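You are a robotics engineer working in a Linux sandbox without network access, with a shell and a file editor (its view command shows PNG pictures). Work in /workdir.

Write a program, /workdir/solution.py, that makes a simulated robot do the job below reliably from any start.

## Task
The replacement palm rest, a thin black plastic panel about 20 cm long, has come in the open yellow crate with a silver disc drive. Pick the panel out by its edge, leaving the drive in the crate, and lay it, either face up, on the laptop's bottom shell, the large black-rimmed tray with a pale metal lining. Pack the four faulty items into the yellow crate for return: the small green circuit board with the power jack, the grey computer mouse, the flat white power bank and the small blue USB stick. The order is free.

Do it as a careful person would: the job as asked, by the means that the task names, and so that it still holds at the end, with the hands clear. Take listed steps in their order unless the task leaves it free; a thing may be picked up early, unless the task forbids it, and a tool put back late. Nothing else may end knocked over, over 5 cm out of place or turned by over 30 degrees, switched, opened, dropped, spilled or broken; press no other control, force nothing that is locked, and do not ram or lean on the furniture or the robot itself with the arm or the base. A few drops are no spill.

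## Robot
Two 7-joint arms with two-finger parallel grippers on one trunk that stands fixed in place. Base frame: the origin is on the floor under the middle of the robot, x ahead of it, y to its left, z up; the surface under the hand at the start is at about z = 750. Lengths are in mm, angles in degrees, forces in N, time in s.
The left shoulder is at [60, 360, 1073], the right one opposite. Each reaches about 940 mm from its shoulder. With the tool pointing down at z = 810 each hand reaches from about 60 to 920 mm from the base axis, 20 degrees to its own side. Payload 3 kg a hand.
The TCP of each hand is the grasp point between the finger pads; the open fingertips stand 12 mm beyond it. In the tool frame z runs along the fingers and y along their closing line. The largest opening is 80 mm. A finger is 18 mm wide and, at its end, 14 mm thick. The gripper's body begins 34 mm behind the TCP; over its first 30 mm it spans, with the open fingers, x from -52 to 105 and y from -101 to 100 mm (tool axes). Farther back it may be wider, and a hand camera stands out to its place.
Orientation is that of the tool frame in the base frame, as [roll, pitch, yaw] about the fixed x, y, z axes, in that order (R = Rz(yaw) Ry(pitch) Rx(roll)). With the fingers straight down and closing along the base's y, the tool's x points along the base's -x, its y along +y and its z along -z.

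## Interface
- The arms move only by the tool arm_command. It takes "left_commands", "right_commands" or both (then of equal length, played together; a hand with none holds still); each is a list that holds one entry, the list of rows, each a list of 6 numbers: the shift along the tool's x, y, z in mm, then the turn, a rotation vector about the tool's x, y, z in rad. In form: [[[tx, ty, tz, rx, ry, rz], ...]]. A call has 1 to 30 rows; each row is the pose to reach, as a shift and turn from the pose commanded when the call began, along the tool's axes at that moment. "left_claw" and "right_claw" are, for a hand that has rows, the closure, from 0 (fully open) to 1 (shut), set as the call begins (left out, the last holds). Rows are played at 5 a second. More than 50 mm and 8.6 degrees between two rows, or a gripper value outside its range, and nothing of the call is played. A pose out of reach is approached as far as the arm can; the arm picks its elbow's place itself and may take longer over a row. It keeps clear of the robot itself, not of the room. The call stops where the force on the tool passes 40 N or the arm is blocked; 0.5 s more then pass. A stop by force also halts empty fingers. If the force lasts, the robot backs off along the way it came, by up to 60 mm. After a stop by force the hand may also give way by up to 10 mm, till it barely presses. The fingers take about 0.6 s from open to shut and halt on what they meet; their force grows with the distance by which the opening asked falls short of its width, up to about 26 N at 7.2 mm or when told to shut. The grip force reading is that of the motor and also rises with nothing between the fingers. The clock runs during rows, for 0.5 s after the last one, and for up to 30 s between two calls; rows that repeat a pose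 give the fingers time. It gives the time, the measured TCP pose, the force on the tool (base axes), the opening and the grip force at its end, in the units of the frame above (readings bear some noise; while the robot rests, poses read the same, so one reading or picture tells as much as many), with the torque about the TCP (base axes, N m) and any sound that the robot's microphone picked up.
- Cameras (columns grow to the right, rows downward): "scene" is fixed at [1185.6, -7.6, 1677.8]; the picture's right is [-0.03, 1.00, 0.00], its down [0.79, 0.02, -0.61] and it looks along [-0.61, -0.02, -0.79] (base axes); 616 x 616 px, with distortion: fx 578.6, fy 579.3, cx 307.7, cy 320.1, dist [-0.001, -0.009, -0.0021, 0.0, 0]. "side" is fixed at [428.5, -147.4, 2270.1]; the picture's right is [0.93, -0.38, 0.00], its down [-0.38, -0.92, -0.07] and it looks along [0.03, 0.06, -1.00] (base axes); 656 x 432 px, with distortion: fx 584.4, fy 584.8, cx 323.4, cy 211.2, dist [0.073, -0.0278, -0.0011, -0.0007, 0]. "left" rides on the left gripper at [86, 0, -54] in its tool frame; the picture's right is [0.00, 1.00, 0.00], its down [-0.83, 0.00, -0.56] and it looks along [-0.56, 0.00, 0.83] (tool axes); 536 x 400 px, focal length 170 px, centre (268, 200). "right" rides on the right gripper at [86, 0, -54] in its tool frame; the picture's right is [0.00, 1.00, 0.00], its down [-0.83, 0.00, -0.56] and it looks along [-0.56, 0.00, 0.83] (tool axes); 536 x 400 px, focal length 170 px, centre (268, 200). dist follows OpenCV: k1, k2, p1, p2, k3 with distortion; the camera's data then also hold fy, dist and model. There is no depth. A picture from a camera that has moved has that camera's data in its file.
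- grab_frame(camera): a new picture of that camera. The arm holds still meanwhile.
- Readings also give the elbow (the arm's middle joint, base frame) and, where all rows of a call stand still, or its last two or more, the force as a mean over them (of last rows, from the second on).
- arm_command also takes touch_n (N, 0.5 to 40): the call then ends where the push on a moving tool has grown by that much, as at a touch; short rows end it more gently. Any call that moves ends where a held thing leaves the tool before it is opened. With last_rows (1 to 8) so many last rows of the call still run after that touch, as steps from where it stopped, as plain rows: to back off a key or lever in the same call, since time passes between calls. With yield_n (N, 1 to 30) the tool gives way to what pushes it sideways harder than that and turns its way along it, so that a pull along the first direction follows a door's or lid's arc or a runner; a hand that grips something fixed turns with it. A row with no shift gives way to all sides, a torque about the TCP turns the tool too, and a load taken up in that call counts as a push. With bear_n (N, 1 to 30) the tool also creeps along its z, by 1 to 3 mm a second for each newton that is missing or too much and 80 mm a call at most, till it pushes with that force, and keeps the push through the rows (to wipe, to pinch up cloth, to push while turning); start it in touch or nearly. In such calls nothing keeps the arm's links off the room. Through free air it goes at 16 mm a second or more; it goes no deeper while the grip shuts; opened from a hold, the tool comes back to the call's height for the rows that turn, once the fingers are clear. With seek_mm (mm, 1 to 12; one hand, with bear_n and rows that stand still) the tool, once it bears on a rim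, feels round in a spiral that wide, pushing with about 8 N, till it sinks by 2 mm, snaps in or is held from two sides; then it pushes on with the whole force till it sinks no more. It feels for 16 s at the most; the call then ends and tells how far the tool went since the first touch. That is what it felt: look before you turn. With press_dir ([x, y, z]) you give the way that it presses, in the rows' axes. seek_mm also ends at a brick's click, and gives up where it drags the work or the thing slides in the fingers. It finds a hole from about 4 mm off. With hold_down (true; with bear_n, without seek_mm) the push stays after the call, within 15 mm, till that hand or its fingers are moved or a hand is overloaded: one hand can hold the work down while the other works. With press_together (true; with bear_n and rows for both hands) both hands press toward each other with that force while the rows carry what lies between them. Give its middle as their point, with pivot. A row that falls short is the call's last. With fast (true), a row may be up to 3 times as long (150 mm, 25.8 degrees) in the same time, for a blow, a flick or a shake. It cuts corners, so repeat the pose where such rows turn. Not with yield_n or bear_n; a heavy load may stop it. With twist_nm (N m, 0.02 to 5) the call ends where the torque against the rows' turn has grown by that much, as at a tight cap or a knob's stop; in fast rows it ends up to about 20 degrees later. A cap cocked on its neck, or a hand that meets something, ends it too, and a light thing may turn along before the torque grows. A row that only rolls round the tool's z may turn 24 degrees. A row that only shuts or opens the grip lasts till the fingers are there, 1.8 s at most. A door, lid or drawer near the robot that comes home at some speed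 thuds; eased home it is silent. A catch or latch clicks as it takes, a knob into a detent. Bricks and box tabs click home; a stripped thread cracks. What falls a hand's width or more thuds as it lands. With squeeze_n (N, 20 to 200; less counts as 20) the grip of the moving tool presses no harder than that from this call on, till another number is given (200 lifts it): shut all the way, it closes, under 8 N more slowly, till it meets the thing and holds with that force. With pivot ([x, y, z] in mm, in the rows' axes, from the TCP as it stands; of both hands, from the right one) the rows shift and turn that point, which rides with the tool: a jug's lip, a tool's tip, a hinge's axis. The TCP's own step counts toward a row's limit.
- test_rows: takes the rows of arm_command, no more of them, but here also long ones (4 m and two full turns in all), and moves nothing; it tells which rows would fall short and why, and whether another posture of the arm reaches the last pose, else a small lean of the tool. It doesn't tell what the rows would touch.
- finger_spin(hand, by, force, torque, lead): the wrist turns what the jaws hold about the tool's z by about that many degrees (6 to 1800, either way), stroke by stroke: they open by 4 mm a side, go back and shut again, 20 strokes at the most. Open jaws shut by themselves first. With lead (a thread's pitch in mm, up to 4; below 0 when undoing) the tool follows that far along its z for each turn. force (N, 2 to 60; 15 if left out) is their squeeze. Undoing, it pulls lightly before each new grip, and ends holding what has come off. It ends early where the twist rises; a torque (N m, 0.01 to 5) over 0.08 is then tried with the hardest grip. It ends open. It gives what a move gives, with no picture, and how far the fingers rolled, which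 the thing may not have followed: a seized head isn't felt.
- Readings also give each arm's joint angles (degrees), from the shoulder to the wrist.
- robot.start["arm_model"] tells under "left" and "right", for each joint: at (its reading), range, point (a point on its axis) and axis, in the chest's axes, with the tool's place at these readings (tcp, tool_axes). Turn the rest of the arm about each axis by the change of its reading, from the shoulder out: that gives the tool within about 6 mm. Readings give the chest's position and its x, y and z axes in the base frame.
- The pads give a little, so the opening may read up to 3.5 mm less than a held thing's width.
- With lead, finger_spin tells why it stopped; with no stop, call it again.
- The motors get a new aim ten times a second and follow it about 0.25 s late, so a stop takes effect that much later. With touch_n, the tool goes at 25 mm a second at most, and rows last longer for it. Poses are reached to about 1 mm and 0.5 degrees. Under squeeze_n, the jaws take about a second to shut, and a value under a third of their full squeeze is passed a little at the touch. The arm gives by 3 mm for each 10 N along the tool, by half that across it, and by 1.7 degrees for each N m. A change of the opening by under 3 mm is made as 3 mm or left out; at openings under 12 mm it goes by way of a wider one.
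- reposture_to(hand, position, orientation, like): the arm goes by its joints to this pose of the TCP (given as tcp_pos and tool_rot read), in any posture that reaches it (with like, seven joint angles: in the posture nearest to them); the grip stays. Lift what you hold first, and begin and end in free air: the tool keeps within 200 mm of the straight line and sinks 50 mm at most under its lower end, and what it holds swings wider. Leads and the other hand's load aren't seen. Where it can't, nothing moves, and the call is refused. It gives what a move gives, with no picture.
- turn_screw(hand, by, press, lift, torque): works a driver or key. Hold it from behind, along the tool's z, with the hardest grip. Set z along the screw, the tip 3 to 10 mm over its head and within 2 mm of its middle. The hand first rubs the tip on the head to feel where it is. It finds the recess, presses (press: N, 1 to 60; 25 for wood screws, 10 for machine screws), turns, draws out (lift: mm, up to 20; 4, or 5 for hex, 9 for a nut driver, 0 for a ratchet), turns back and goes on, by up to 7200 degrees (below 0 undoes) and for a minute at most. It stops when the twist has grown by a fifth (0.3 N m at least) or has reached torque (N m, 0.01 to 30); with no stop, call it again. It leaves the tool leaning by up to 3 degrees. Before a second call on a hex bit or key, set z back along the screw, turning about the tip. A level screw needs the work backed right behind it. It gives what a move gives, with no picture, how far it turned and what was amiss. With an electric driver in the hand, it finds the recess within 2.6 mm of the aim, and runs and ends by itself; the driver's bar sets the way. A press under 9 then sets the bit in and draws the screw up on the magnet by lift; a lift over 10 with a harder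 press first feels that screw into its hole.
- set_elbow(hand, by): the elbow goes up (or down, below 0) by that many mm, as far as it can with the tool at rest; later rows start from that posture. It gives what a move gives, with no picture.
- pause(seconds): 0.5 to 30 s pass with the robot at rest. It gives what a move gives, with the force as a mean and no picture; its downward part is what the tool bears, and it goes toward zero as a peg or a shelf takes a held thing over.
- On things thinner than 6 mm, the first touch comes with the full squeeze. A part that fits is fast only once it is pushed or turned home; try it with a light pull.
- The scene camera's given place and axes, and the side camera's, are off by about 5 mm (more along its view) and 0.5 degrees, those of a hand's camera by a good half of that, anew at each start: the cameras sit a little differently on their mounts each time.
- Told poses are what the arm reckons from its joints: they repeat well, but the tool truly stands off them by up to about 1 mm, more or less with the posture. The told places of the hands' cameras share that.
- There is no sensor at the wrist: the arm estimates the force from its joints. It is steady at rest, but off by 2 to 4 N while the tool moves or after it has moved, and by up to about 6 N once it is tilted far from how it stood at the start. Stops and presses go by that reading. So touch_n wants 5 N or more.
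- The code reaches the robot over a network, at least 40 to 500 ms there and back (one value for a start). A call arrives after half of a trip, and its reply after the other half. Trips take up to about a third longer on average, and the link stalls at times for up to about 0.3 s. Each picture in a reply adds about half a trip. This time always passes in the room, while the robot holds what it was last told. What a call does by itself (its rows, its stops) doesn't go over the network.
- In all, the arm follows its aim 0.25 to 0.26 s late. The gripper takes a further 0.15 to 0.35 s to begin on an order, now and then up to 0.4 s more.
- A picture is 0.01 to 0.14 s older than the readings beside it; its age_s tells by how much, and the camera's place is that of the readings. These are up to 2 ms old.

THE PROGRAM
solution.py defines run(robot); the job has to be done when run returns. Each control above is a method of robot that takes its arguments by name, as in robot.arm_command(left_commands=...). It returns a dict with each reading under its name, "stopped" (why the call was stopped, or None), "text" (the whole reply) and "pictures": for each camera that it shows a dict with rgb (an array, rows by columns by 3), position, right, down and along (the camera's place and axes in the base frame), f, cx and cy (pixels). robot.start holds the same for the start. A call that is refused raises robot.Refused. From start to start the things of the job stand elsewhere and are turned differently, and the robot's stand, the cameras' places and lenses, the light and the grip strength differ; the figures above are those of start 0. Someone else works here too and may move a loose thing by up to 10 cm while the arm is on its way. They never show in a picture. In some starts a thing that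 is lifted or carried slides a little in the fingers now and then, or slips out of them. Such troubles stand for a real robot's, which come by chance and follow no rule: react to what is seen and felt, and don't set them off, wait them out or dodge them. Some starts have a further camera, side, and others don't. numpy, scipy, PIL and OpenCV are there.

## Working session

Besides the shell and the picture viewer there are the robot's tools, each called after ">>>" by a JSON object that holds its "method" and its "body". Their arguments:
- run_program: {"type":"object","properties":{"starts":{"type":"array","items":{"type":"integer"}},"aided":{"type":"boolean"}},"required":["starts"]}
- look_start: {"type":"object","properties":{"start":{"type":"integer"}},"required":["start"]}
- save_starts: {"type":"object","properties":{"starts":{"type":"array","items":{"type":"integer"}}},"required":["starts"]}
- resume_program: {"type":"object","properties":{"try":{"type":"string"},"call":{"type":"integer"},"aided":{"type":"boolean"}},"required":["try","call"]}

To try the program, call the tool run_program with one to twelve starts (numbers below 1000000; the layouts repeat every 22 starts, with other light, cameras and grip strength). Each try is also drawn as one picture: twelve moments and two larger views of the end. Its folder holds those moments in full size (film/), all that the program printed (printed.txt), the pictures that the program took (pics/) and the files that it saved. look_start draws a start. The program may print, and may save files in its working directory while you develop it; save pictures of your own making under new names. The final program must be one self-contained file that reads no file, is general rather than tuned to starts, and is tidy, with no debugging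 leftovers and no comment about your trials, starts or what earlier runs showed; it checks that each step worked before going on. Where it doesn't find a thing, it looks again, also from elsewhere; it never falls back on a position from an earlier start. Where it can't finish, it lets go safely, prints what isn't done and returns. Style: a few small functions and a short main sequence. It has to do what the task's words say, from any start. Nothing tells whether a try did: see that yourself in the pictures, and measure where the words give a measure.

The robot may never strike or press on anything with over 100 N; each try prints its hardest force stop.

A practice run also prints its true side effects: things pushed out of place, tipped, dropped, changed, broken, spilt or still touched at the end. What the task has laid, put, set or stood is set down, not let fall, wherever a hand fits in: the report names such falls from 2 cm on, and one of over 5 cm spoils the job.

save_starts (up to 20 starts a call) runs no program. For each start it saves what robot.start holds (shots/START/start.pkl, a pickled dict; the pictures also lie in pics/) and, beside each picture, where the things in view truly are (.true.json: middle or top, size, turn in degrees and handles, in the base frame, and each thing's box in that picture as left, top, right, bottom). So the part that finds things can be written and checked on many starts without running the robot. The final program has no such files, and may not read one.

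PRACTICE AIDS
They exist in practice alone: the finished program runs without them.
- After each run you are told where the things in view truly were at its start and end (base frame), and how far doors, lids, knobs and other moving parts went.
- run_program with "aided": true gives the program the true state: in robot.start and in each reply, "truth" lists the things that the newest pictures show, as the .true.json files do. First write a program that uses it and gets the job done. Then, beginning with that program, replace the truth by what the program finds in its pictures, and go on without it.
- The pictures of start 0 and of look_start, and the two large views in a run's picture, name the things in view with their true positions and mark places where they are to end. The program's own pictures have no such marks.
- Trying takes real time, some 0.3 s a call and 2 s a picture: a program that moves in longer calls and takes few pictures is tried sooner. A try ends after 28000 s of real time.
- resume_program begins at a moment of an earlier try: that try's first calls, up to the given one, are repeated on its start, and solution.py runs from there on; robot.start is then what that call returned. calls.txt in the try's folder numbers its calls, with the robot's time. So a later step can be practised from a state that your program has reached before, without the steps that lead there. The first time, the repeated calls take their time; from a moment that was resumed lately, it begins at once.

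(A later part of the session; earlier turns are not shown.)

>>> {"method": "run_program", "body": {"starts": [44,45,46,47,48,49,50,51,52,53,54], "aided": true}}

```text
start 44: the program ran to its end; ended at 38 s after 28 calls; force stops 0; side effects: none; picture: runs/015_start44/film.png
truly, at the start (base frame, mm): palm rest middle [460.0, -50.0, 881.0], turned 180.0 degrees; laptop bottom shell middle [831.0, -17.0, 775.0], turned 90.0 degrees; power bank middle [554.0, 332.0, 758.0], turned -73.0 degrees; parts bin middle [524.0, -16.0, 812.0], turned -130.0 degrees; power jack board middle [392.0, 188.0, 757.0], turned 86.0 degrees; computer mouse middle [456.0, -447.0, 769.0], turned -24.0 degrees; usb stick middle [561.0, 195.0, 754.0], turned 17.0 degrees; disc drive tray middle [452.0, -69.0, 889.0], slid to 0.0 (shut 0.0, open 95.0); disc drive middle [456.0, -58.0, 890.0], turned -173.0 degrees; soldering iron cord middle [832.0, -277.0, 777.0]; tweezers leg middle [652.0, 253.0, 754.0], turned to -0.0 degrees (shut 0.0, open 6.0); tweezers middle [658.0, 256.0, 754.0], turned 90.0 degrees; soldering iron plug middle [715.0, -470.0, 807.0], turned 90.0 degrees; steel parts dish middle [730.0, 300.0, 759.0], turned 86.0 degrees; laptop display middle [846.0, -31.0, 758.0], turned 90.0 degrees; display hinge rail middle [891.0, -215.0, 754.0], turned 177.0 degrees
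truly, at the end (base frame, mm): palm rest middle [460.0, -50.0, 881.0], turned 180.0 degrees; laptop bottom shell middle [831.0, -17.0, 775.0], turned 90.0 degrees; power bank middle [554.0, 332.0, 758.0], turned -73.0 degrees; parts bin middle [524.0, -16.0, 812.0], turned -130.0 degrees; power jack board middle [392.0, 188.0, 757.0], turned 86.0 degrees; computer mouse middle [456.0, -447.0, 769.0], turned -24.0 degrees; usb stick middle [561.0, 195.0, 754.0], turned 17.0 degrees; tweezers leg middle [652.0, 253.0, 754.0], turned to -0.0 degrees (shut 0.0, open 6.0); tweezers middle [658.0, 256.0, 754.0], turned 90.0 degrees; steel parts dish middle [730.0, 300.0, 759.0], turned 86.0 degrees; small plastic cup middle [700.0, 480.0, 772.0], turned 90.0 degrees; foam swab middle [718.0, 534.0, 753.0], turned 1.0 degrees; multimeter middle [762.0, 600.0, 770.0], turned 90.0 degrees; modem card middle [878.0, 265.0, 754.0], turned 78.0 degrees; disc drive middle [456.0, -58.0, 890.0], turned -173.0 degrees; laptop speaker middle [883.0, 224.0, 756.0], turned 105.0 degrees
truly, parts that move: disc drive tray slides from 0 (shut) to 95 (open) mm: 0 at the start, 0 to 0 on the way, 0 at the end; tweezers leg turns from 0 (shut) to 6 (open) degrees: -0 at the start, -0 to -0 on the way, -0 at the end; fan rotor turns from 0 (shut) to 360 (open) degrees: 0 at the start, 0 to 0 on the way, 0 at the end; bench socket switch turns from -14 (shut) to 14 (open) degrees: -14 at the start, -14 to -14 on the way, -14 at the end

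start 45: the program ran to its end; ended at 46 s after 28 calls; force stops 0; side effects: none; picture: runs/015_start45/film.png
truly, at the start (base frame, mm): palm rest middle [361.0, 10.0, 836.0], turned -170.0 degrees; laptop bottom shell middle [731.0, 33.0, 775.0], turned 90.0 degrees; power bank middle [332.0, 395.0, 758.0], turned 157.0 degrees; parts bin middle [400.0, -101.0, 812.0], turned -71.0 degrees; power jack board middle [350.0, 308.0, 757.0], turned 49.0 degrees; computer mouse middle [328.0, -458.0, 769.0], turned -91.0 degrees; usb stick middle [434.0, 271.0, 754.0], turned -21.0 degrees; soldering iron cord middle [732.0, -227.0, 777.0]; tweezers leg middle [552.0, 303.0, 754.0], turned to -0.0 degrees (shut 0.0, open 6.0); tweezers middle [558.0, 306.0, 754.0], turned 90.0 degrees; steel parts dish middle [630.0, 350.0, 759.0], turned 86.0 degrees; soldering iron plug middle [615.0, -420.0, 807.0], turned 90.0 degrees
truly, at the end (base frame, mm): palm rest middle [361.0, 10.0, 836.0], turned -170.0 degrees; laptop bottom shell middle [731.0, 33.0, 775.0], turned 90.0 degrees; power bank middle [332.0, 395.0, 758.0], turned 157.0 degrees; parts bin middle [400.0, -101.0, 812.0], turned -71.0 degrees; power jack board middle [350.0, 308.0, 757.0], turned 49.0 degrees; computer mouse middle [328.0, -458.0, 769.0], turned -91.0 degrees; usb stick middle [434.0, 271.0, 754.0], turned -21.0 degrees; disc drive middle [328.0, 157.0, 756.0], turned -162.0 degrees; tweezers leg middle [552.0, 303.0, 754.0], turned to -0.0 degrees (shut 0.0, open 6.0); disc drive tray middle [326.0, 146.0, 755.0], slid to 0.0 (shut 0.0, open 95.0); tweezers middle [558.0, 306.0, 754.0], turned 90.0 degrees; small plastic cup middle [600.0, 530.0, 772.0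], turned 90.0 degrees; steel parts dish middle [630.0, 350.0, 759.0], turned 86.0 degrees; soldering iron plug middle [615.0, -420.0, 807.0], turned 90.0 degrees; foam swab middle [618.0, 584.0, 753.0], turned 1.0 degrees; bench socket switch middle [615.0, -498.0, 789.0], turned to -14.0 degrees (shut -14.0, open 14.0)
truly, parts that move: tweezers leg turns from 0 (shut) to 6 (open) degrees: -0 at the start, -0 to -0 on the way, -0 at the end; bench socket switch turns from -14 (shut) to 14 (open) degrees: -14 at the start, -14 to -14 on the way, -14 at the end; disc drive tray slides from 0 (shut) to 95 (open) mm: 0 at the start, 0 to 0 on the way, 0 at the end; fan rotor turns from 0 (shut) to 360 (open) degrees: 0 at the start, 0 to 0 on the way, 0 at the end

start 46: the program ran to its end; ended at 38 s after 28 calls; force stops 0; side effects: none; picture: runs/015_start46/film.png
truly, at the start (base frame, mm): palm rest middle [360.0, -50.0, 881.0], turned 180.0 degrees; laptop bottom shell middle [731.0, -17.0, 775.0], turned 90.0 degrees; power bank middle [434.0, 476.0, 757.0], turned 99.0 degrees; parts bin middle [394.0, -112.0, 812.0], turned 118.0 degrees; power jack board middle [326.0, 148.0, 757.0], turned -44.0 degrees; computer mouse middle [465.0, -319.0, 769.0], turned 131.0 degrees; usb stick middle [514.0, 115.0, 754.0], turned -148.0 degrees; disc drive tray middle [352.0, -69.0, 889.0], slid to 0.0 (shut 0.0, open 95.0); disc drive middle [356.0, -58.0, 890.0], turned -173.0 degrees; tweezers leg middle [552.0, 253.0, 754.0], turned to -0.0 degrees (shut 0.0, open 6.0); tweezers middle [558.0, 256.0, 754.0], turned 90.0 degrees; steel parts dish middle [630.0, 300.0, 759.0], turned 86.0 degrees; small plastic cup middle [600.0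, 480.0, 772.0], turned 90.0 degrees; modem card middle [778.0, 265.0, 754.0], turned 78.0 degrees; laptop speaker middle [783.0, 224.0, 756.0], turned 105.0 degrees; foam swab middle [618.0, 534.0, 753.0], turned 1.0 degrees
truly, at the end (base frame, mm): palm rest middle [360.0, -50.0, 881.0], turned 180.0 degrees; laptop bottom shell middle [731.0, -17.0, 775.0], turned 90.0 degrees; power bank middle [434.0, 476.0, 757.0], turned 99.0 degrees; parts bin middle [394.0, -112.0, 812.0], turned 118.0 degrees; power jack board middle [326.0, 148.0, 757.0], turned -44.0 degrees; computer mouse middle [465.0, -319.0, 769.0], turned 131.0 degrees; usb stick middle [514.0, 115.0, 754.0], turned -148.0 degrees; small plastic cup middle [600.0, 480.0, 772.0], turned 90.0 degrees; foam swab middle [618.0, 534.0, 753.0], turned 1.0 degrees; multimeter dial middle [669.0, 600.0, 783.0], turned to 0.0 degrees (shut 0.0, open 120.0); tweezers leg middle [552.0, 253.0, 754.0], turned to -0.0 degrees (shut 0.0, open 6.0); multimeter middle [662.0, 600.0, 770.0], turned 90.0 degrees; tweezers middle [558.0, 256.0, 754.0], turned 90.0 degrees; steel parts dish middle [630.0, 300.0, 759.0], turned 86.0 degrees; lid middle [600.0, 770.0, 873.0], turned 90.0 degrees; alcohol bottle middle [600.0, 770.0, 813.0], turned 90.0 degrees
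truly, parts that move: disc drive tray slides from 0 (shut) to 95 (open) mm: 0 at the start, 0 to 0 on the way, 0 at the end; tweezers leg turns from 0 (shut) to 6 (open) degrees: -0 at the start, -0 to -0 on the way, -0 at the end; bench socket switch turns from -14 (shut) to 14 (open) degrees: -14 at the start, -14 to -14 on the way, -14 at the end; fan rotor turns from 0 (shut) to 360 (open) degrees: 0 at the start, 0 to 0 on the way, 0 at the end; disc drive eject button slides from 0 (shut) to 2 (open) mm: -0 at the start, -0 to -0 on the way, -0 at the end; multimeter dial turns from 0 (shut) to 120 (open) degrees: 0 at the start, 0 to 0 on the way, 0 at the end

start 47: the program ran to its end; ended at 35 s after 28 calls; force stops 0; side effects: none; picture: runs/015_start47/film.png
truly, at the start (base frame, mm): palm rest middle [460.0, 50.0, 881.0], turned -180.0 degrees; laptop bottom shell middle [831.0, 83.0, 775.0], turned 90.0 degrees; power bank middle [485.0, 436.0, 758.0], turned 167.0 degrees; parts bin middle [518.0, -41.0, 812.0], turned -4.0 degrees; power jack board middle [637.0, 182.0, 757.0], turned -179.0 degrees; computer mouse middle [478.0, -305.0, 769.0], turned 118.0 degrees; usb stick middle [602.0, 253.0, 754.0], turned -142.0 degrees; disc drive eject button middle [477.0, -23.0, 890.0], slid to -0.0 (shut 0.0, open 2.0); disc drive tray middle [452.0, 31.0, 889.0], slid to 0.0 (shut 0.0, open 95.0); disc drive middle [456.0, 42.0, 890.0], turned -173.0 degrees; soldering iron plug middle [715.0, -370.0, 807.0], turned 90.0 degrees; soldering iron cord middle [832.0, -177.0, 777.0]; tweezers leg middle [652.0, 353.0, 754.0], turned to -0.0 degrees (shut 0.0, open 6.0); tweezers middle [658.0, 356.0, 754.0], turned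 90.0 degrees; steel parts dish middle [730.0, 400.0, 759.0], turned 86.0 degrees; small plastic cup middle [700.0, 580.0, 772.0], turned 90.0 degrees
truly, at the end (base frame, mm): palm rest middle [460.0, 50.0, 881.0], turned -180.0 degrees; laptop bottom shell middle [831.0, 83.0, 775.0], turned 90.0 degrees; power bank middle [485.0, 436.0, 758.0], turned 167.0 degrees; parts bin middle [518.0, -41.0, 812.0], turned -4.0 degrees; power jack board middle [637.0, 182.0, 757.0], turned -179.0 degrees; computer mouse middle [478.0, -305.0, 769.0], turned 118.0 degrees; usb stick middle [602.0, 253.0, 754.0], turned -142.0 degrees; tweezers leg middle [652.0, 353.0, 754.0], turned to -0.0 degrees (shut 0.0, open 6.0); tweezers middle [658.0, 356.0, 754.0], turned 90.0 degrees; steel parts dish middle [730.0, 400.0, 759.0], turned 86.0 degrees; small plastic cup middle [700.0, 580.0, 772.0], turned 90.0 degrees; foam swab middle [718.0, 634.0, 753.0], turned 1.0 degrees; disc drive middle [456.0, 42.0, 890.0], turned -173.0 degrees; disc drive tray middle [452.0, 31.0, 889.0], slid to 0.0 (shut 0.0, open 95.0); multimeter dial middle [769.0, 700.0, 783.0], turned to 0.0 degrees (shut 0.0, open 120.0); multimeter middle [762.0, 700.0, 770.0], turned 90.0 degrees
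truly, parts that move: disc drive eject button slides from 0 (shut) to 2 (open) mm: -0 at the start, -0 to -0 on the way, -0 at the end; disc drive tray slides from 0 (shut) to 95 (open) mm: 0 at the start, 0 to 0 on the way, 0 at the end; tweezers leg turns from 0 (shut) to 6 (open) degrees: -0 at the start, -0 to -0 on the way, -0 at the end; bench socket switch turns from -14 (shut) to 14 (open) degrees: -14 at the start, -14 to -14 on the way, -14 at the end; fan rotor turns from 0 (shut) to 360 (open) degrees: 0 at the start, 0 to 0 on the way, 0 at the end; multimeter dial turns from 0 (shut) to 120 (open) degrees: 0 at the start, 0 to 0 on the way, 0 at the end

start 48: the program ran to its end; ended at 40 s after 28 calls; force stops 0; side effects: none; picture: runs/015_start48/film.png
truly, at the start (base frame, mm): palm rest middle [360.0, -50.0, 881.0], turned 180.0 degrees; laptop bottom shell middle [731.0, -17.0, 775.0], turned 90.0 degrees; power bank middle [305.0, 483.0, 757.0], turned 167.0 degrees; parts bin middle [440.0, -77.0, 812.0], turned -163.0 degrees; power jack board middle [407.0, 142.0, 757.0], turned 132.0 degrees; computer mouse middle [375.0, -288.0, 769.0], turned -5.0 degrees; usb stick middle [352.0, 243.0, 754.0], turned -1.0 degrees; tweezers leg middle [552.0, 253.0, 754.0], turned to -0.0 degrees (shut 0.0, open 6.0); tweezers middle [558.0, 256.0, 754.0], turned 90.0 degrees; steel parts dish middle [630.0, 300.0, 759.0], turned 86.0 degrees; disc drive middle [356.0, -58.0, 890.0], turned -173.0 degrees; disc drive tray middle [352.0, -69.0, 889.0], slid to 0.0 (shut 0.0, open 95.0); small plastic cup middle [600.0, 480.0, 772.0], turned 90.0 degrees; soldering iron cord middle [732.0, -277.0, 777.0]; foam swab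 middle [618.0, 534.0, 753.0], turned 1.0 degrees; modem card middle [778.0, 265.0, 754.0], turned 78.0 degrees
truly, at the end (base frame, mm): palm rest middle [360.0, -50.0, 881.0], turned 180.0 degrees; laptop bottom shell middle [731.0, -17.0, 775.0], turned 90.0 degrees; power bank middle [305.0, 483.0, 757.0], turned 167.0 degrees; parts bin middle [440.0, -77.0, 812.0], turned -163.0 degrees; power jack board middle [407.0, 142.0, 757.0], turned 132.0 degrees; computer mouse middle [375.0, -288.0, 769.0], turned -5.0 degrees; usb stick middle [352.0, 243.0, 754.0], turned -1.0 degrees; small plastic cup middle [600.0, 480.0, 772.0], turned 90.0 degrees; foam swab middle [618.0, 534.0, 753.0], turned 1.0 degrees; soldering iron plug middle [615.0, -470.0, 807.0], turned 90.0 degrees; tweezers leg middle [552.0, 253.0, 754.0], turned to -0.0 degrees (shut 0.0, open 6.0); tweezers middle [558.0, 256.0, 754.0], turned 90.0 degrees; bench socket switch middle [615.0, -548.0, 789.0], turned to -14.0 degrees (shut -14.0, open 14.0); lid middle [600.0, 770.0, 873.0], turned 90.0 degrees; multimeter dial middle [669.0, 600.0, 783.0], turned to 0.0 degrees (shut 0.0, open 120.0); multimeter middle [662.0, 600.0, 770.0], turned 90.0 degrees
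truly, parts that move: tweezers leg turns from 0 (shut) to 6 (open) degrees: -0 at the start, -0 to -0 on the way, -0 at the end; disc drive tray slides from 0 (shut) to 95 (open) mm: 0 at the start, 0 to 0 on the way, 0 at the end; bench socket switch turns from -14 (shut) to 14 (open) degrees: -14 at the start, -14 to -14 on the way, -14 at the end; fan rotor turns from 0 (shut) to 360 (open) degrees: 0 at the start, 0 to 0 on the way, 0 at the end; disc drive eject button slides from 0 (shut) to 2 (open) mm: -0 at the start, -0 to -0 on the way, -0 at the end; multimeter dial turns from 0 (shut) to 120 (open) degrees: 0 at the start, 0 to 0 on the way, 0 at the end

start 49: the program ran to its end; ended at 46 s after 28 calls; force stops 0; side effects: none; picture: runs/015_start49/film.png
truly, at the start (base frame, mm): palm rest middle [360.0, -50.0, 881.0], turned -180.0 degrees; laptop bottom shell middle [731.0, -17.0, 775.0], turned 90.0 degrees; power bank middle [375.0, 356.0, 758.0], turned 112.0 degrees; parts bin middle [406.0, -104.0, 812.0], turned 35.0 degrees; power jack board middle [295.0, 130.0, 757.0], turned 120.0 degrees; computer mouse middle [489.0, -402.0, 769.0], turned 143.0 degrees; usb stick middle [380.0, 269.0, 754.0], turned 168.0 degrees; disc drive middle [356.0, -58.0, 890.0], turned -173.0 degrees; disc drive tray middle [352.0, -69.0, 889.0], slid to 0.0 (shut 0.0, open 95.0); tweezers middle [558.0, 256.0, 754.0], turned 90.0 degrees; tweezers leg middle [552.0, 253.0, 754.0], turned to -0.0 degrees (shut 0.0, open 6.0); soldering iron cord middle [732.0, -277.0, 777.0]; steel parts dish middle [630.0, 300.0, 759.0], turned 86.0 degrees
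truly, at the end (base frame, mm): palm rest middle [360.0, -50.0, 881.0], turned -180.0 degrees; laptop bottom shell middle [731.0, -17.0, 775.0], turned 90.0 degrees; power bank middle [375.0, 356.0, 758.0], turned 112.0 degrees; parts bin middle [406.0, -104.0, 812.0], turned 35.0 degrees; power jack board middle [295.0, 130.0, 757.0], turned 120.0 degrees; computer mouse middle [489.0, -402.0, 769.0], turned 143.0 degrees; usb stick middle [380.0, 269.0, 754.0], turned 168.0 degrees; tweezers leg middle [552.0, 253.0, 754.0], turned to -0.0 degrees (shut 0.0, open 6.0); tweezers middle [558.0, 256.0, 754.0], turned 90.0 degrees; small plastic cup middle [600.0, 480.0, 772.0], turned 90.0 degrees; steel parts dish middle [630.0, 300.0, 759.0], turned 86.0 degrees; foam swab middle [618.0, 534.0, 753.0], turned 1.0 degrees; soldering iron plug middle [615.0, -470.0, 807.0], turned 90.0 degrees; bench socket switch middle [615.0, -548.0, 789.0], turned to -14.0 degrees (shut -14.0, open 14.0); disc drive middle [356.0, -58.0, 890.0], turned -173.0 degrees; multimeter dial middle [669.0, 600.0, 783.0], turned to 0.0 degrees (shut 0.0, open 120.0)
truly, parts that move: disc drive tray slides from 0 (shut) to 95 (open) mm: 0 at the start, 0 to 0 on the way, 0 at the end; tweezers leg turns from 0 (shut) to 6 (open) degrees: -0 at the start, -0 to -0 on the way, -0 at the end; bench socket switch turns from -14 (shut) to 14 (open) degrees: -14 at the start, -14 to -14 on the way, -14 at the end; fan rotor turns from 0 (shut) to 360 (open) degrees: 0 at the start, 0 to 0 on the way, 0 at the end; multimeter dial turns from 0 (shut) to 120 (open) degrees: 0 at the start, 0 to 0 on the way, 0 at the end

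start 50: the program ran to its end; ended at 42 s after 28 calls; force stops 0; side effects: none; picture: runs/015_start50/film.png
truly, at the start (base frame, mm): palm rest middle [410.0, 0.0, 881.0], turned -180.0 degrees; laptop bottom shell middle [781.0, 33.0, 775.0], turned 90.0 degrees; power bank middle [541.0, 528.0, 758.0], turned -171.0 degrees; parts bin middle [454.0, 16.0, 812.0], turned -99.0 degrees; power jack board middle [387.0, 185.0, 757.0], turned 10.0 degrees; computer mouse middle [405.0, -365.0, 769.0], turned 15.0 degrees; usb stick middle [529.0, 174.0, 754.0], turned 112.0 degrees; tweezers leg middle [602.0, 303.0, 754.0], turned to -0.0 degrees (shut 0.0, open 6.0); tweezers middle [608.0, 306.0, 754.0], turned 90.0 degrees; soldering iron cord middle [782.0, -227.0, 777.0]; soldering iron plug middle [665.0, -420.0, 807.0], turned 90.0 degrees; disc drive tray middle [402.0, -19.0, 889.0], slid to 0.0 (shut 0.0, open 95.0); disc drive middle [406.0, -8.0, 890.0], turned -173.0 degrees; steel parts dish middle [680.0, 350.0, 759.0], turned 86.0 degrees; small plastic cup middle [650.0, 530.0, 772.0], turned 90.0 degrees; display hinge rail middle [841.0, -165.0, 754.0], turned 177.0 degrees
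truly, at the end (base frame, mm): palm rest middle [410.0, 0.0, 881.0], turned -180.0 degrees; laptop bottom shell middle [781.0, 33.0, 775.0], turned 90.0 degrees; power bank middle [541.0, 528.0, 758.0], turned -171.0 degrees; parts bin middle [454.0, 16.0, 812.0], turned -99.0 degrees; power jack board middle [387.0, 185.0, 757.0], turned 10.0 degrees; computer mouse middle [405.0, -365.0, 769.0], turned 15.0 degrees; usb stick middle [529.0, 174.0, 754.0], turned 112.0 degrees; small plastic cup middle [650.0, 530.0, 772.0], turned 90.0 degrees; foam swab middle [668.0, 584.0, 753.0], turned 1.0 degrees; multimeter dial middle [719.0, 650.0, 783.0], turned to 0.0 degrees (shut 0.0, open 120.0); multimeter middle [712.0, 650.0, 770.0], turned 90.0 degrees; steel parts dish middle [680.0, 350.0, 759.0], turned 86.0 degrees; tweezers leg middle [602.0, 303.0, 754.0], turned to -0.0 degrees (shut 0.0, open 6.0); tweezers middle [608.0, 306.0, 754.0], turned 90.0 degrees; lid middle [650.0, 820.0, 873.0], turned 90.0 degrees; alcohol bottle middle [650.0, 820.0, 813.0], turned 90.0 degrees
truly, parts that move: tweezers leg turns from 0 (shut) to 6 (open) degrees: -0 at the start, -0 to -0 on the way, -0 at the end; disc drive tray slides from 0 (shut) to 95 (open) mm: 0 at the start, 0 to 0 on the way, 0 at the end; bench socket switch turns from -14 (shut) to 14 (open) degrees: -14 at the start, -14 to -14 on the way, -14 at the end; disc drive eject button slides from 0 (shut) to 2 (open) mm: -0 at the start, -0 to -0 on the way, -0 at the end; fan rotor turns from 0 (shut) to 360 (open) degrees: 0 at the start, 0 to 0 on the way, 0 at the end; bit case lid turns from 0 (shut) to 180 (open) degrees: 180 at the start, 180 to 180 on the way, 180 at the end; multimeter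 dial turns from 0 (shut) to 120 (open) degrees: 0 at the start, 0 to 0 on the way, 0 at the end

start 51: the program ran to its end; ended at 41 s after 28 calls; force stops 0; side effects: none; picture: runs/015_start51/film.png
truly, at the start (base frame, mm): palm rest middle [310.0, -50.0, 881.0], turned -180.0 degrees; laptop bottom shell middle [681.0, -17.0, 775.0], turned 90.0 degrees; power bank middle [296.0, 521.0, 757.0], turned -162.0 degrees; parts bin middle [298.0, -131.0, 812.0], turned -2.0 degrees; power jack board middle [411.0, 189.0, 757.0], turned -165.0 degrees; computer mouse middle [337.0, -522.0, 769.0], turned -149.0 degrees; usb stick middle [366.0, 271.0, 754.0], turned 40.0 degrees; soldering iron cord middle [682.0, -277.0, 777.0]; laptop display middle [696.0, -31.0, 758.0], turned 90.0 degrees; disc drive middle [306.0, -58.0, 890.0], turned -173.0 degrees; disc drive tray middle [302.0, -69.0, 889.0], slid to 0.0 (shut 0.0, open 95.0); display hinge rail middle [741.0, -215.0, 754.0], turned 177.0 degrees; white aerial wire middle [808.0, -90.0, 762.0]; copper braid coil middle [793.0, -233.0, 752.0], turned 90.0 degrees; grey aerial wire middle [841.0, -96.0, 769.0]; tweezers leg middle [502.0, 253.0, 754.0], turned to -0.0 degrees (shut 0.0, open 6.0)
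truly, at the end (base frame, mm): palm rest middle [310.0, -50.0, 881.0], turned -180.0 degrees; laptop bottom shell middle [681.0, -17.0, 775.0], turned 90.0 degrees; power bank middle [296.0, 521.0, 757.0], turned -162.0 degrees; parts bin middle [298.0, -131.0, 812.0], turned -2.0 degrees; power jack board middle [411.0, 189.0, 757.0], turned -165.0 degrees; computer mouse middle [337.0, -522.0, 769.0], turned -149.0 degrees; usb stick middle [366.0, 271.0, 754.0], turned 40.0 degrees; small plastic cup middle [550.0, 480.0, 772.0], turned 90.0 degrees; foam swab middle [568.0, 534.0, 753.0], turned 1.0 degrees; soldering iron plug middle [565.0, -470.0, 807.0], turned 90.0 degrees; multimeter dial middle [619.0, 600.0, 783.0], turned to 0.0 degrees (shut 0.0, open 120.0); multimeter middle [612.0, 600.0, 770.0], turned 90.0 degrees; bench socket switch middle [565.0, -549.0, 789.0], turned to -14.0 degrees (shut -14.0, open 14.0); tweezers leg middle [502.0, 253.0, 754.0], turned to -0.0 degrees (shut 0.0, open 6.0); tweezers middle [508.0, 256.0, 754.0], turned 90.0 degrees; steel parts dish middle [580.0, 300.0, 759.0], turned 86.0 degrees
truly, parts that move: disc drive tray slides from 0 (shut) to 95 (open) mm: 0 at the start, 0 to 0 on the way, 0 at the end; tweezers leg turns from 0 (shut) to 6 (open) degrees: -0 at the start, -0 to -0 on the way, -0 at the end; bench socket switch turns from -14 (shut) to 14 (open) degrees: -14 at the start, -14 to -14 on the way, -14 at the end; multimeter dial turns from 0 (shut) to 120 (open) degrees: 0 at the start, 0 to 0 on the way, 0 at the end; fan rotor turns from 0 (shut) to 360 (open) degrees: 0 at the start, 0 to 0 on the way, 0 at the end

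start 52: the program ran to its end; ended at 36 s after 28 calls; force stops 0; side effects: none; picture: runs/015_start52/film.png
truly, at the start (base frame, mm): palm rest middle [360.0, -50.0, 881.0], turned -180.0 degrees; laptop bottom shell middle [731.0, -17.0, 775.0], turned 90.0 degrees; power bank middle [468.0, 434.0, 758.0], turned -91.0 degrees; parts bin middle [400.0, -120.0, 812.0], turned 43.0 degrees; power jack board middle [387.0, 208.0, 757.0], turned 31.0 degrees; computer mouse middle [457.0, -330.0, 769.0], turned -86.0 degrees; usb stick middle [320.0, 95.0, 754.0], turned -139.0 degrees; soldering iron cord middle [732.0, -277.0, 777.0]; soldering iron plug middle [615.0, -470.0, 807.0], turned 90.0 degrees; display hinge rail middle [791.0, -215.0, 754.0], turned 177.0 degrees; disc drive middle [356.0, -58.0, 890.0], turned -173.0 degrees; disc drive tray middle [352.0, -69.0, 889.0], slid to 0.0 (shut 0.0, open 95.0); laptop display middle [746.0, -31.0, 758.0], turned 90.0 degrees; card reader board middle [862.0, -273.0, 751.0], turned 90.0 degrees; steel parts dish middle [630.0, 300.0, 759.0], turned 86.0 degrees; tweezers leg middle [552.0, 253.0, 754.0], turned to -0.0 degrees (shut 0.0, open 6.0)
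truly, at the end (base frame, mm): palm rest middle [360.0, -50.0, 881.0], turned -180.0 degrees; laptop bottom shell middle [731.0, -17.0, 775.0], turned 90.0 degrees; power bank middle [468.0, 434.0, 758.0], turned -91.0 degrees; parts bin middle [400.0, -120.0, 812.0], turned 43.0 degrees; power jack board middle [387.0, 208.0, 757.0], turned 31.0 degrees; computer mouse middle [457.0, -330.0, 769.0], turned -86.0 degrees; usb stick middle [320.0, 95.0, 754.0], turned -139.0 degrees; small plastic cup middle [600.0, 480.0, 772.0], turned 90.0 degrees; foam swab middle [618.0, 534.0, 753.0], turned 1.0 degrees; tweezers leg middle [552.0, 253.0, 754.0], turned to -0.0 degrees (shut 0.0, open 6.0); tweezers middle [558.0, 256.0, 754.0], turned 90.0 degrees; steel parts dish middle [630.0, 300.0, 759.0], turned 86.0 degrees; multimeter dial middle [669.0, 600.0, 783.0], turned to 0.0 degrees (shut 0.0, open 120.0); multimeter middle [662.0, 600.0, 770.0], turned 90.0 degrees; lid middle [600.0, 770.0, 873.0], turned 90.0 degrees; soldering iron plug middle [615.0, -470.0, 807.0], turned 90.0 degrees
truly, parts that move: disc drive tray slides from 0 (shut) to 95 (open) mm: 0 at the start, 0 to 0 on the way, 0 at the end; tweezers leg turns from 0 (shut) to 6 (open) degrees: -0 at the start, -0 to -0 on the way, -0 at the end; bench socket switch turns from -14 (shut) to 14 (open) degrees: -14 at the start, -14 to -14 on the way, -14 at the end; fan rotor turns from 0 (shut) to 360 (open) degrees: 0 at the start, 0 to 0 on the way, 0 at the end; disc drive eject button slides from 0 (shut) to 2 (open) mm: -0 at the start, -0 to -0 on the way, -0 at the end; multimeter dial turns from 0 (shut) to 120 (open) degrees: 0 at the start, 0 to 0 on the way, 0 at the end

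start 53: the program ran to its end; ended at 39 s after 28 calls; force stops 0; side effects: none; picture: runs/015_start53/film.png
truly, at the start (base frame, mm): palm rest middle [460.0, -50.0, 881.0], turned -180.0 degrees; laptop bottom shell middle [831.0, -17.0, 775.0], turned 90.0 degrees; power bank middle [441.0, 454.0, 757.0], turned -85.0 degrees; parts bin middle [445.0, -106.0, 812.0], turned -177.0 degrees; power jack board middle [398.0, 216.0, 757.0], turned -152.0 degrees; computer mouse middle [436.0, -336.0, 769.0], turned 24.0 degrees; usb stick middle [486.0, 163.0, 754.0], turned 20.0 degrees; disc drive tray middle [452.0, -69.0, 889.0], slid to 0.0 (shut 0.0, open 95.0); disc drive middle [456.0, -58.0, 890.0], turned -173.0 degrees; tweezers leg middle [652.0, 253.0, 754.0], turned to -0.0 degrees (shut 0.0, open 6.0); tweezers middle [658.0, 256.0, 754.0], turned 90.0 degrees; steel parts dish middle [730.0, 300.0, 759.0], turned 86.0 degrees; small plastic cup middle [700.0, 480.0, 772.0], turned 90.0 degrees
truly, at the end (base frame, mm): palm rest middle [460.0, -50.0, 881.0], turned -180.0 degrees; laptop bottom shell middle [831.0, -17.0, 775.0], turned 90.0 degrees; power bank middle [441.0, 454.0, 757.0], turned -85.0 degrees; parts bin middle [445.0, -106.0, 812.0], turned -177.0 degrees; power jack board middle [398.0, 216.0, 757.0], turned -152.0 degrees; computer mouse middle [436.0, -336.0, 769.0], turned 24.0 degrees; usb stick middle [486.0, 163.0, 754.0], turned 20.0 degrees; small plastic cup middle [700.0, 480.0, 772.0], turned 90.0 degrees; foam swab middle [718.0, 534.0, 753.0], turned 1.0 degrees; tweezers leg middle [652.0, 253.0, 754.0], turned to -0.0 degrees (shut 0.0, open 6.0); tweezers middle [658.0, 256.0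, 754.0], turned 90.0 degrees; steel parts dish middle [730.0, 300.0, 759.0], turned 86.0 degrees; multimeter dial middle [769.0, 600.0, 783.0], turned to 0.0 degrees (shut 0.0, open 120.0); multimeter middle [762.0, 600.0, 770.0], turned 90.0 degrees; lid middle [700.0, 770.0, 873.0], turned 90.0 degrees; alcohol bottle middle [700.0, 770.0, 813.0], turned 90.0 degrees
truly, parts that move: disc drive tray slides from 0 (shut) to 95 (open) mm: 0 at the start, 0 to 0 on the way, 0 at the end; tweezers leg turns from 0 (shut) to 6 (open) degrees: -0 at the start, -0 to -0 on the way, -0 at the end; fan rotor turns from 0 (shut) to 360 (open) degrees: 0 at the start, 0 to 0 on the way, 0 at the end; bench socket switch turns from -14 (shut) to 14 (open) degrees: -14 at the start, -14 to -14 on the way, -14 at the end; disc drive eject button slides from 0 (shut) to 2 (open) mm: -0 at the start, -0 to -0 on the way, -0 at the end; multimeter dial turns from 0 (shut) to 120 (open) degrees: 0 at the start, 0 to 0 on the way, 0 at the end

start 54: the program ran to its end; ended at 39 s after 28 calls; force stops 0; side effects: none; picture: runs/015_start54/film.png
truly, at the start (base frame, mm): palm rest middle [468.0, -41.0, 839.0], turned -164.0 degrees; laptop bottom shell middle [831.0, -17.0, 775.0], turned 90.0 degrees; power bank middle [478.0, 343.0, 758.0], turned 97.0 degrees; parts bin middle [548.0, 52.0, 812.0], turned -178.0 degrees; power jack board middle [403.0, 183.0, 757.0], turned 170.0 degrees; computer mouse middle [469.0, -404.0, 769.0], turned -47.0 degrees; usb stick middle [503.0, 220.0, 754.0], turned 63.0 degrees; tweezers leg middle [652.0, 253.0, 754.0], turned to -0.0 degrees (shut 0.0, open 6.0); tweezers middle [658.0, 256.0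, 754.0], turned 90.0 degrees; disc drive tray middle [397.0, -92.0, 755.0], slid to 0.0 (shut 0.0, open 95.0); disc drive middle [398.0, -80.0, 756.0], turned -162.0 degrees; small plastic cup middle [700.0, 480.0, 772.0], turned 90.0 degrees; steel parts dish middle [730.0, 300.0, 759.0], turned 86.0 degrees; foam swab middle [718.0, 534.0, 753.0], turned 1.0 degrees
truly, at the end (base frame, mm): palm rest middle [468.0, -41.0, 839.0], turned -164.0 degrees; laptop bottom shell middle [831.0, -17.0, 775.0], turned 90.0 degrees; power bank middle [478.0, 343.0, 758.0], turned 97.0 degrees; parts bin middle [548.0, 52.0, 812.0], turned -178.0 degrees; power jack board middle [403.0, 183.0, 757.0], turned 170.0 degrees; computer mouse middle [469.0, -404.0, 769.0], turned -47.0 degrees; usb stick middle [503.0, 220.0, 754.0], turned 63.0 degrees; tweezers leg middle [652.0, 253.0, 754.0], turned to -0.0 degrees (shut 0.0, open 6.0); tweezers middle [658.0, 256.0, 754.0], turned 90.0 degrees; small plastic cup middle [700.0, 480.0, 772.0], turned 90.0 degrees; steel parts dish middle [730.0, 300.0, 759.0], turned 86.0 degrees; foam swab middle [718.0, 534.0, 753.0], turned 1.0 degrees
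truly, parts that move: tweezers leg turns from 0 (shut) to 6 (open) degrees: -0 at the start, -0 to -0 on the way, -0 at the end; disc drive tray slides from 0 (shut) to 95 (open) mm: 0 at the start, 0 to 0 on the way, 0 at the end; fan rotor turns from 0 (shut) to 360 (open) degrees: 0 at the start, 0 to 0 on the way, 0 at the end; bench socket switch turns from -14 (shut) to 14 (open) degrees: -14 at the start, -14 to -14 on the way, -14 at the end
```

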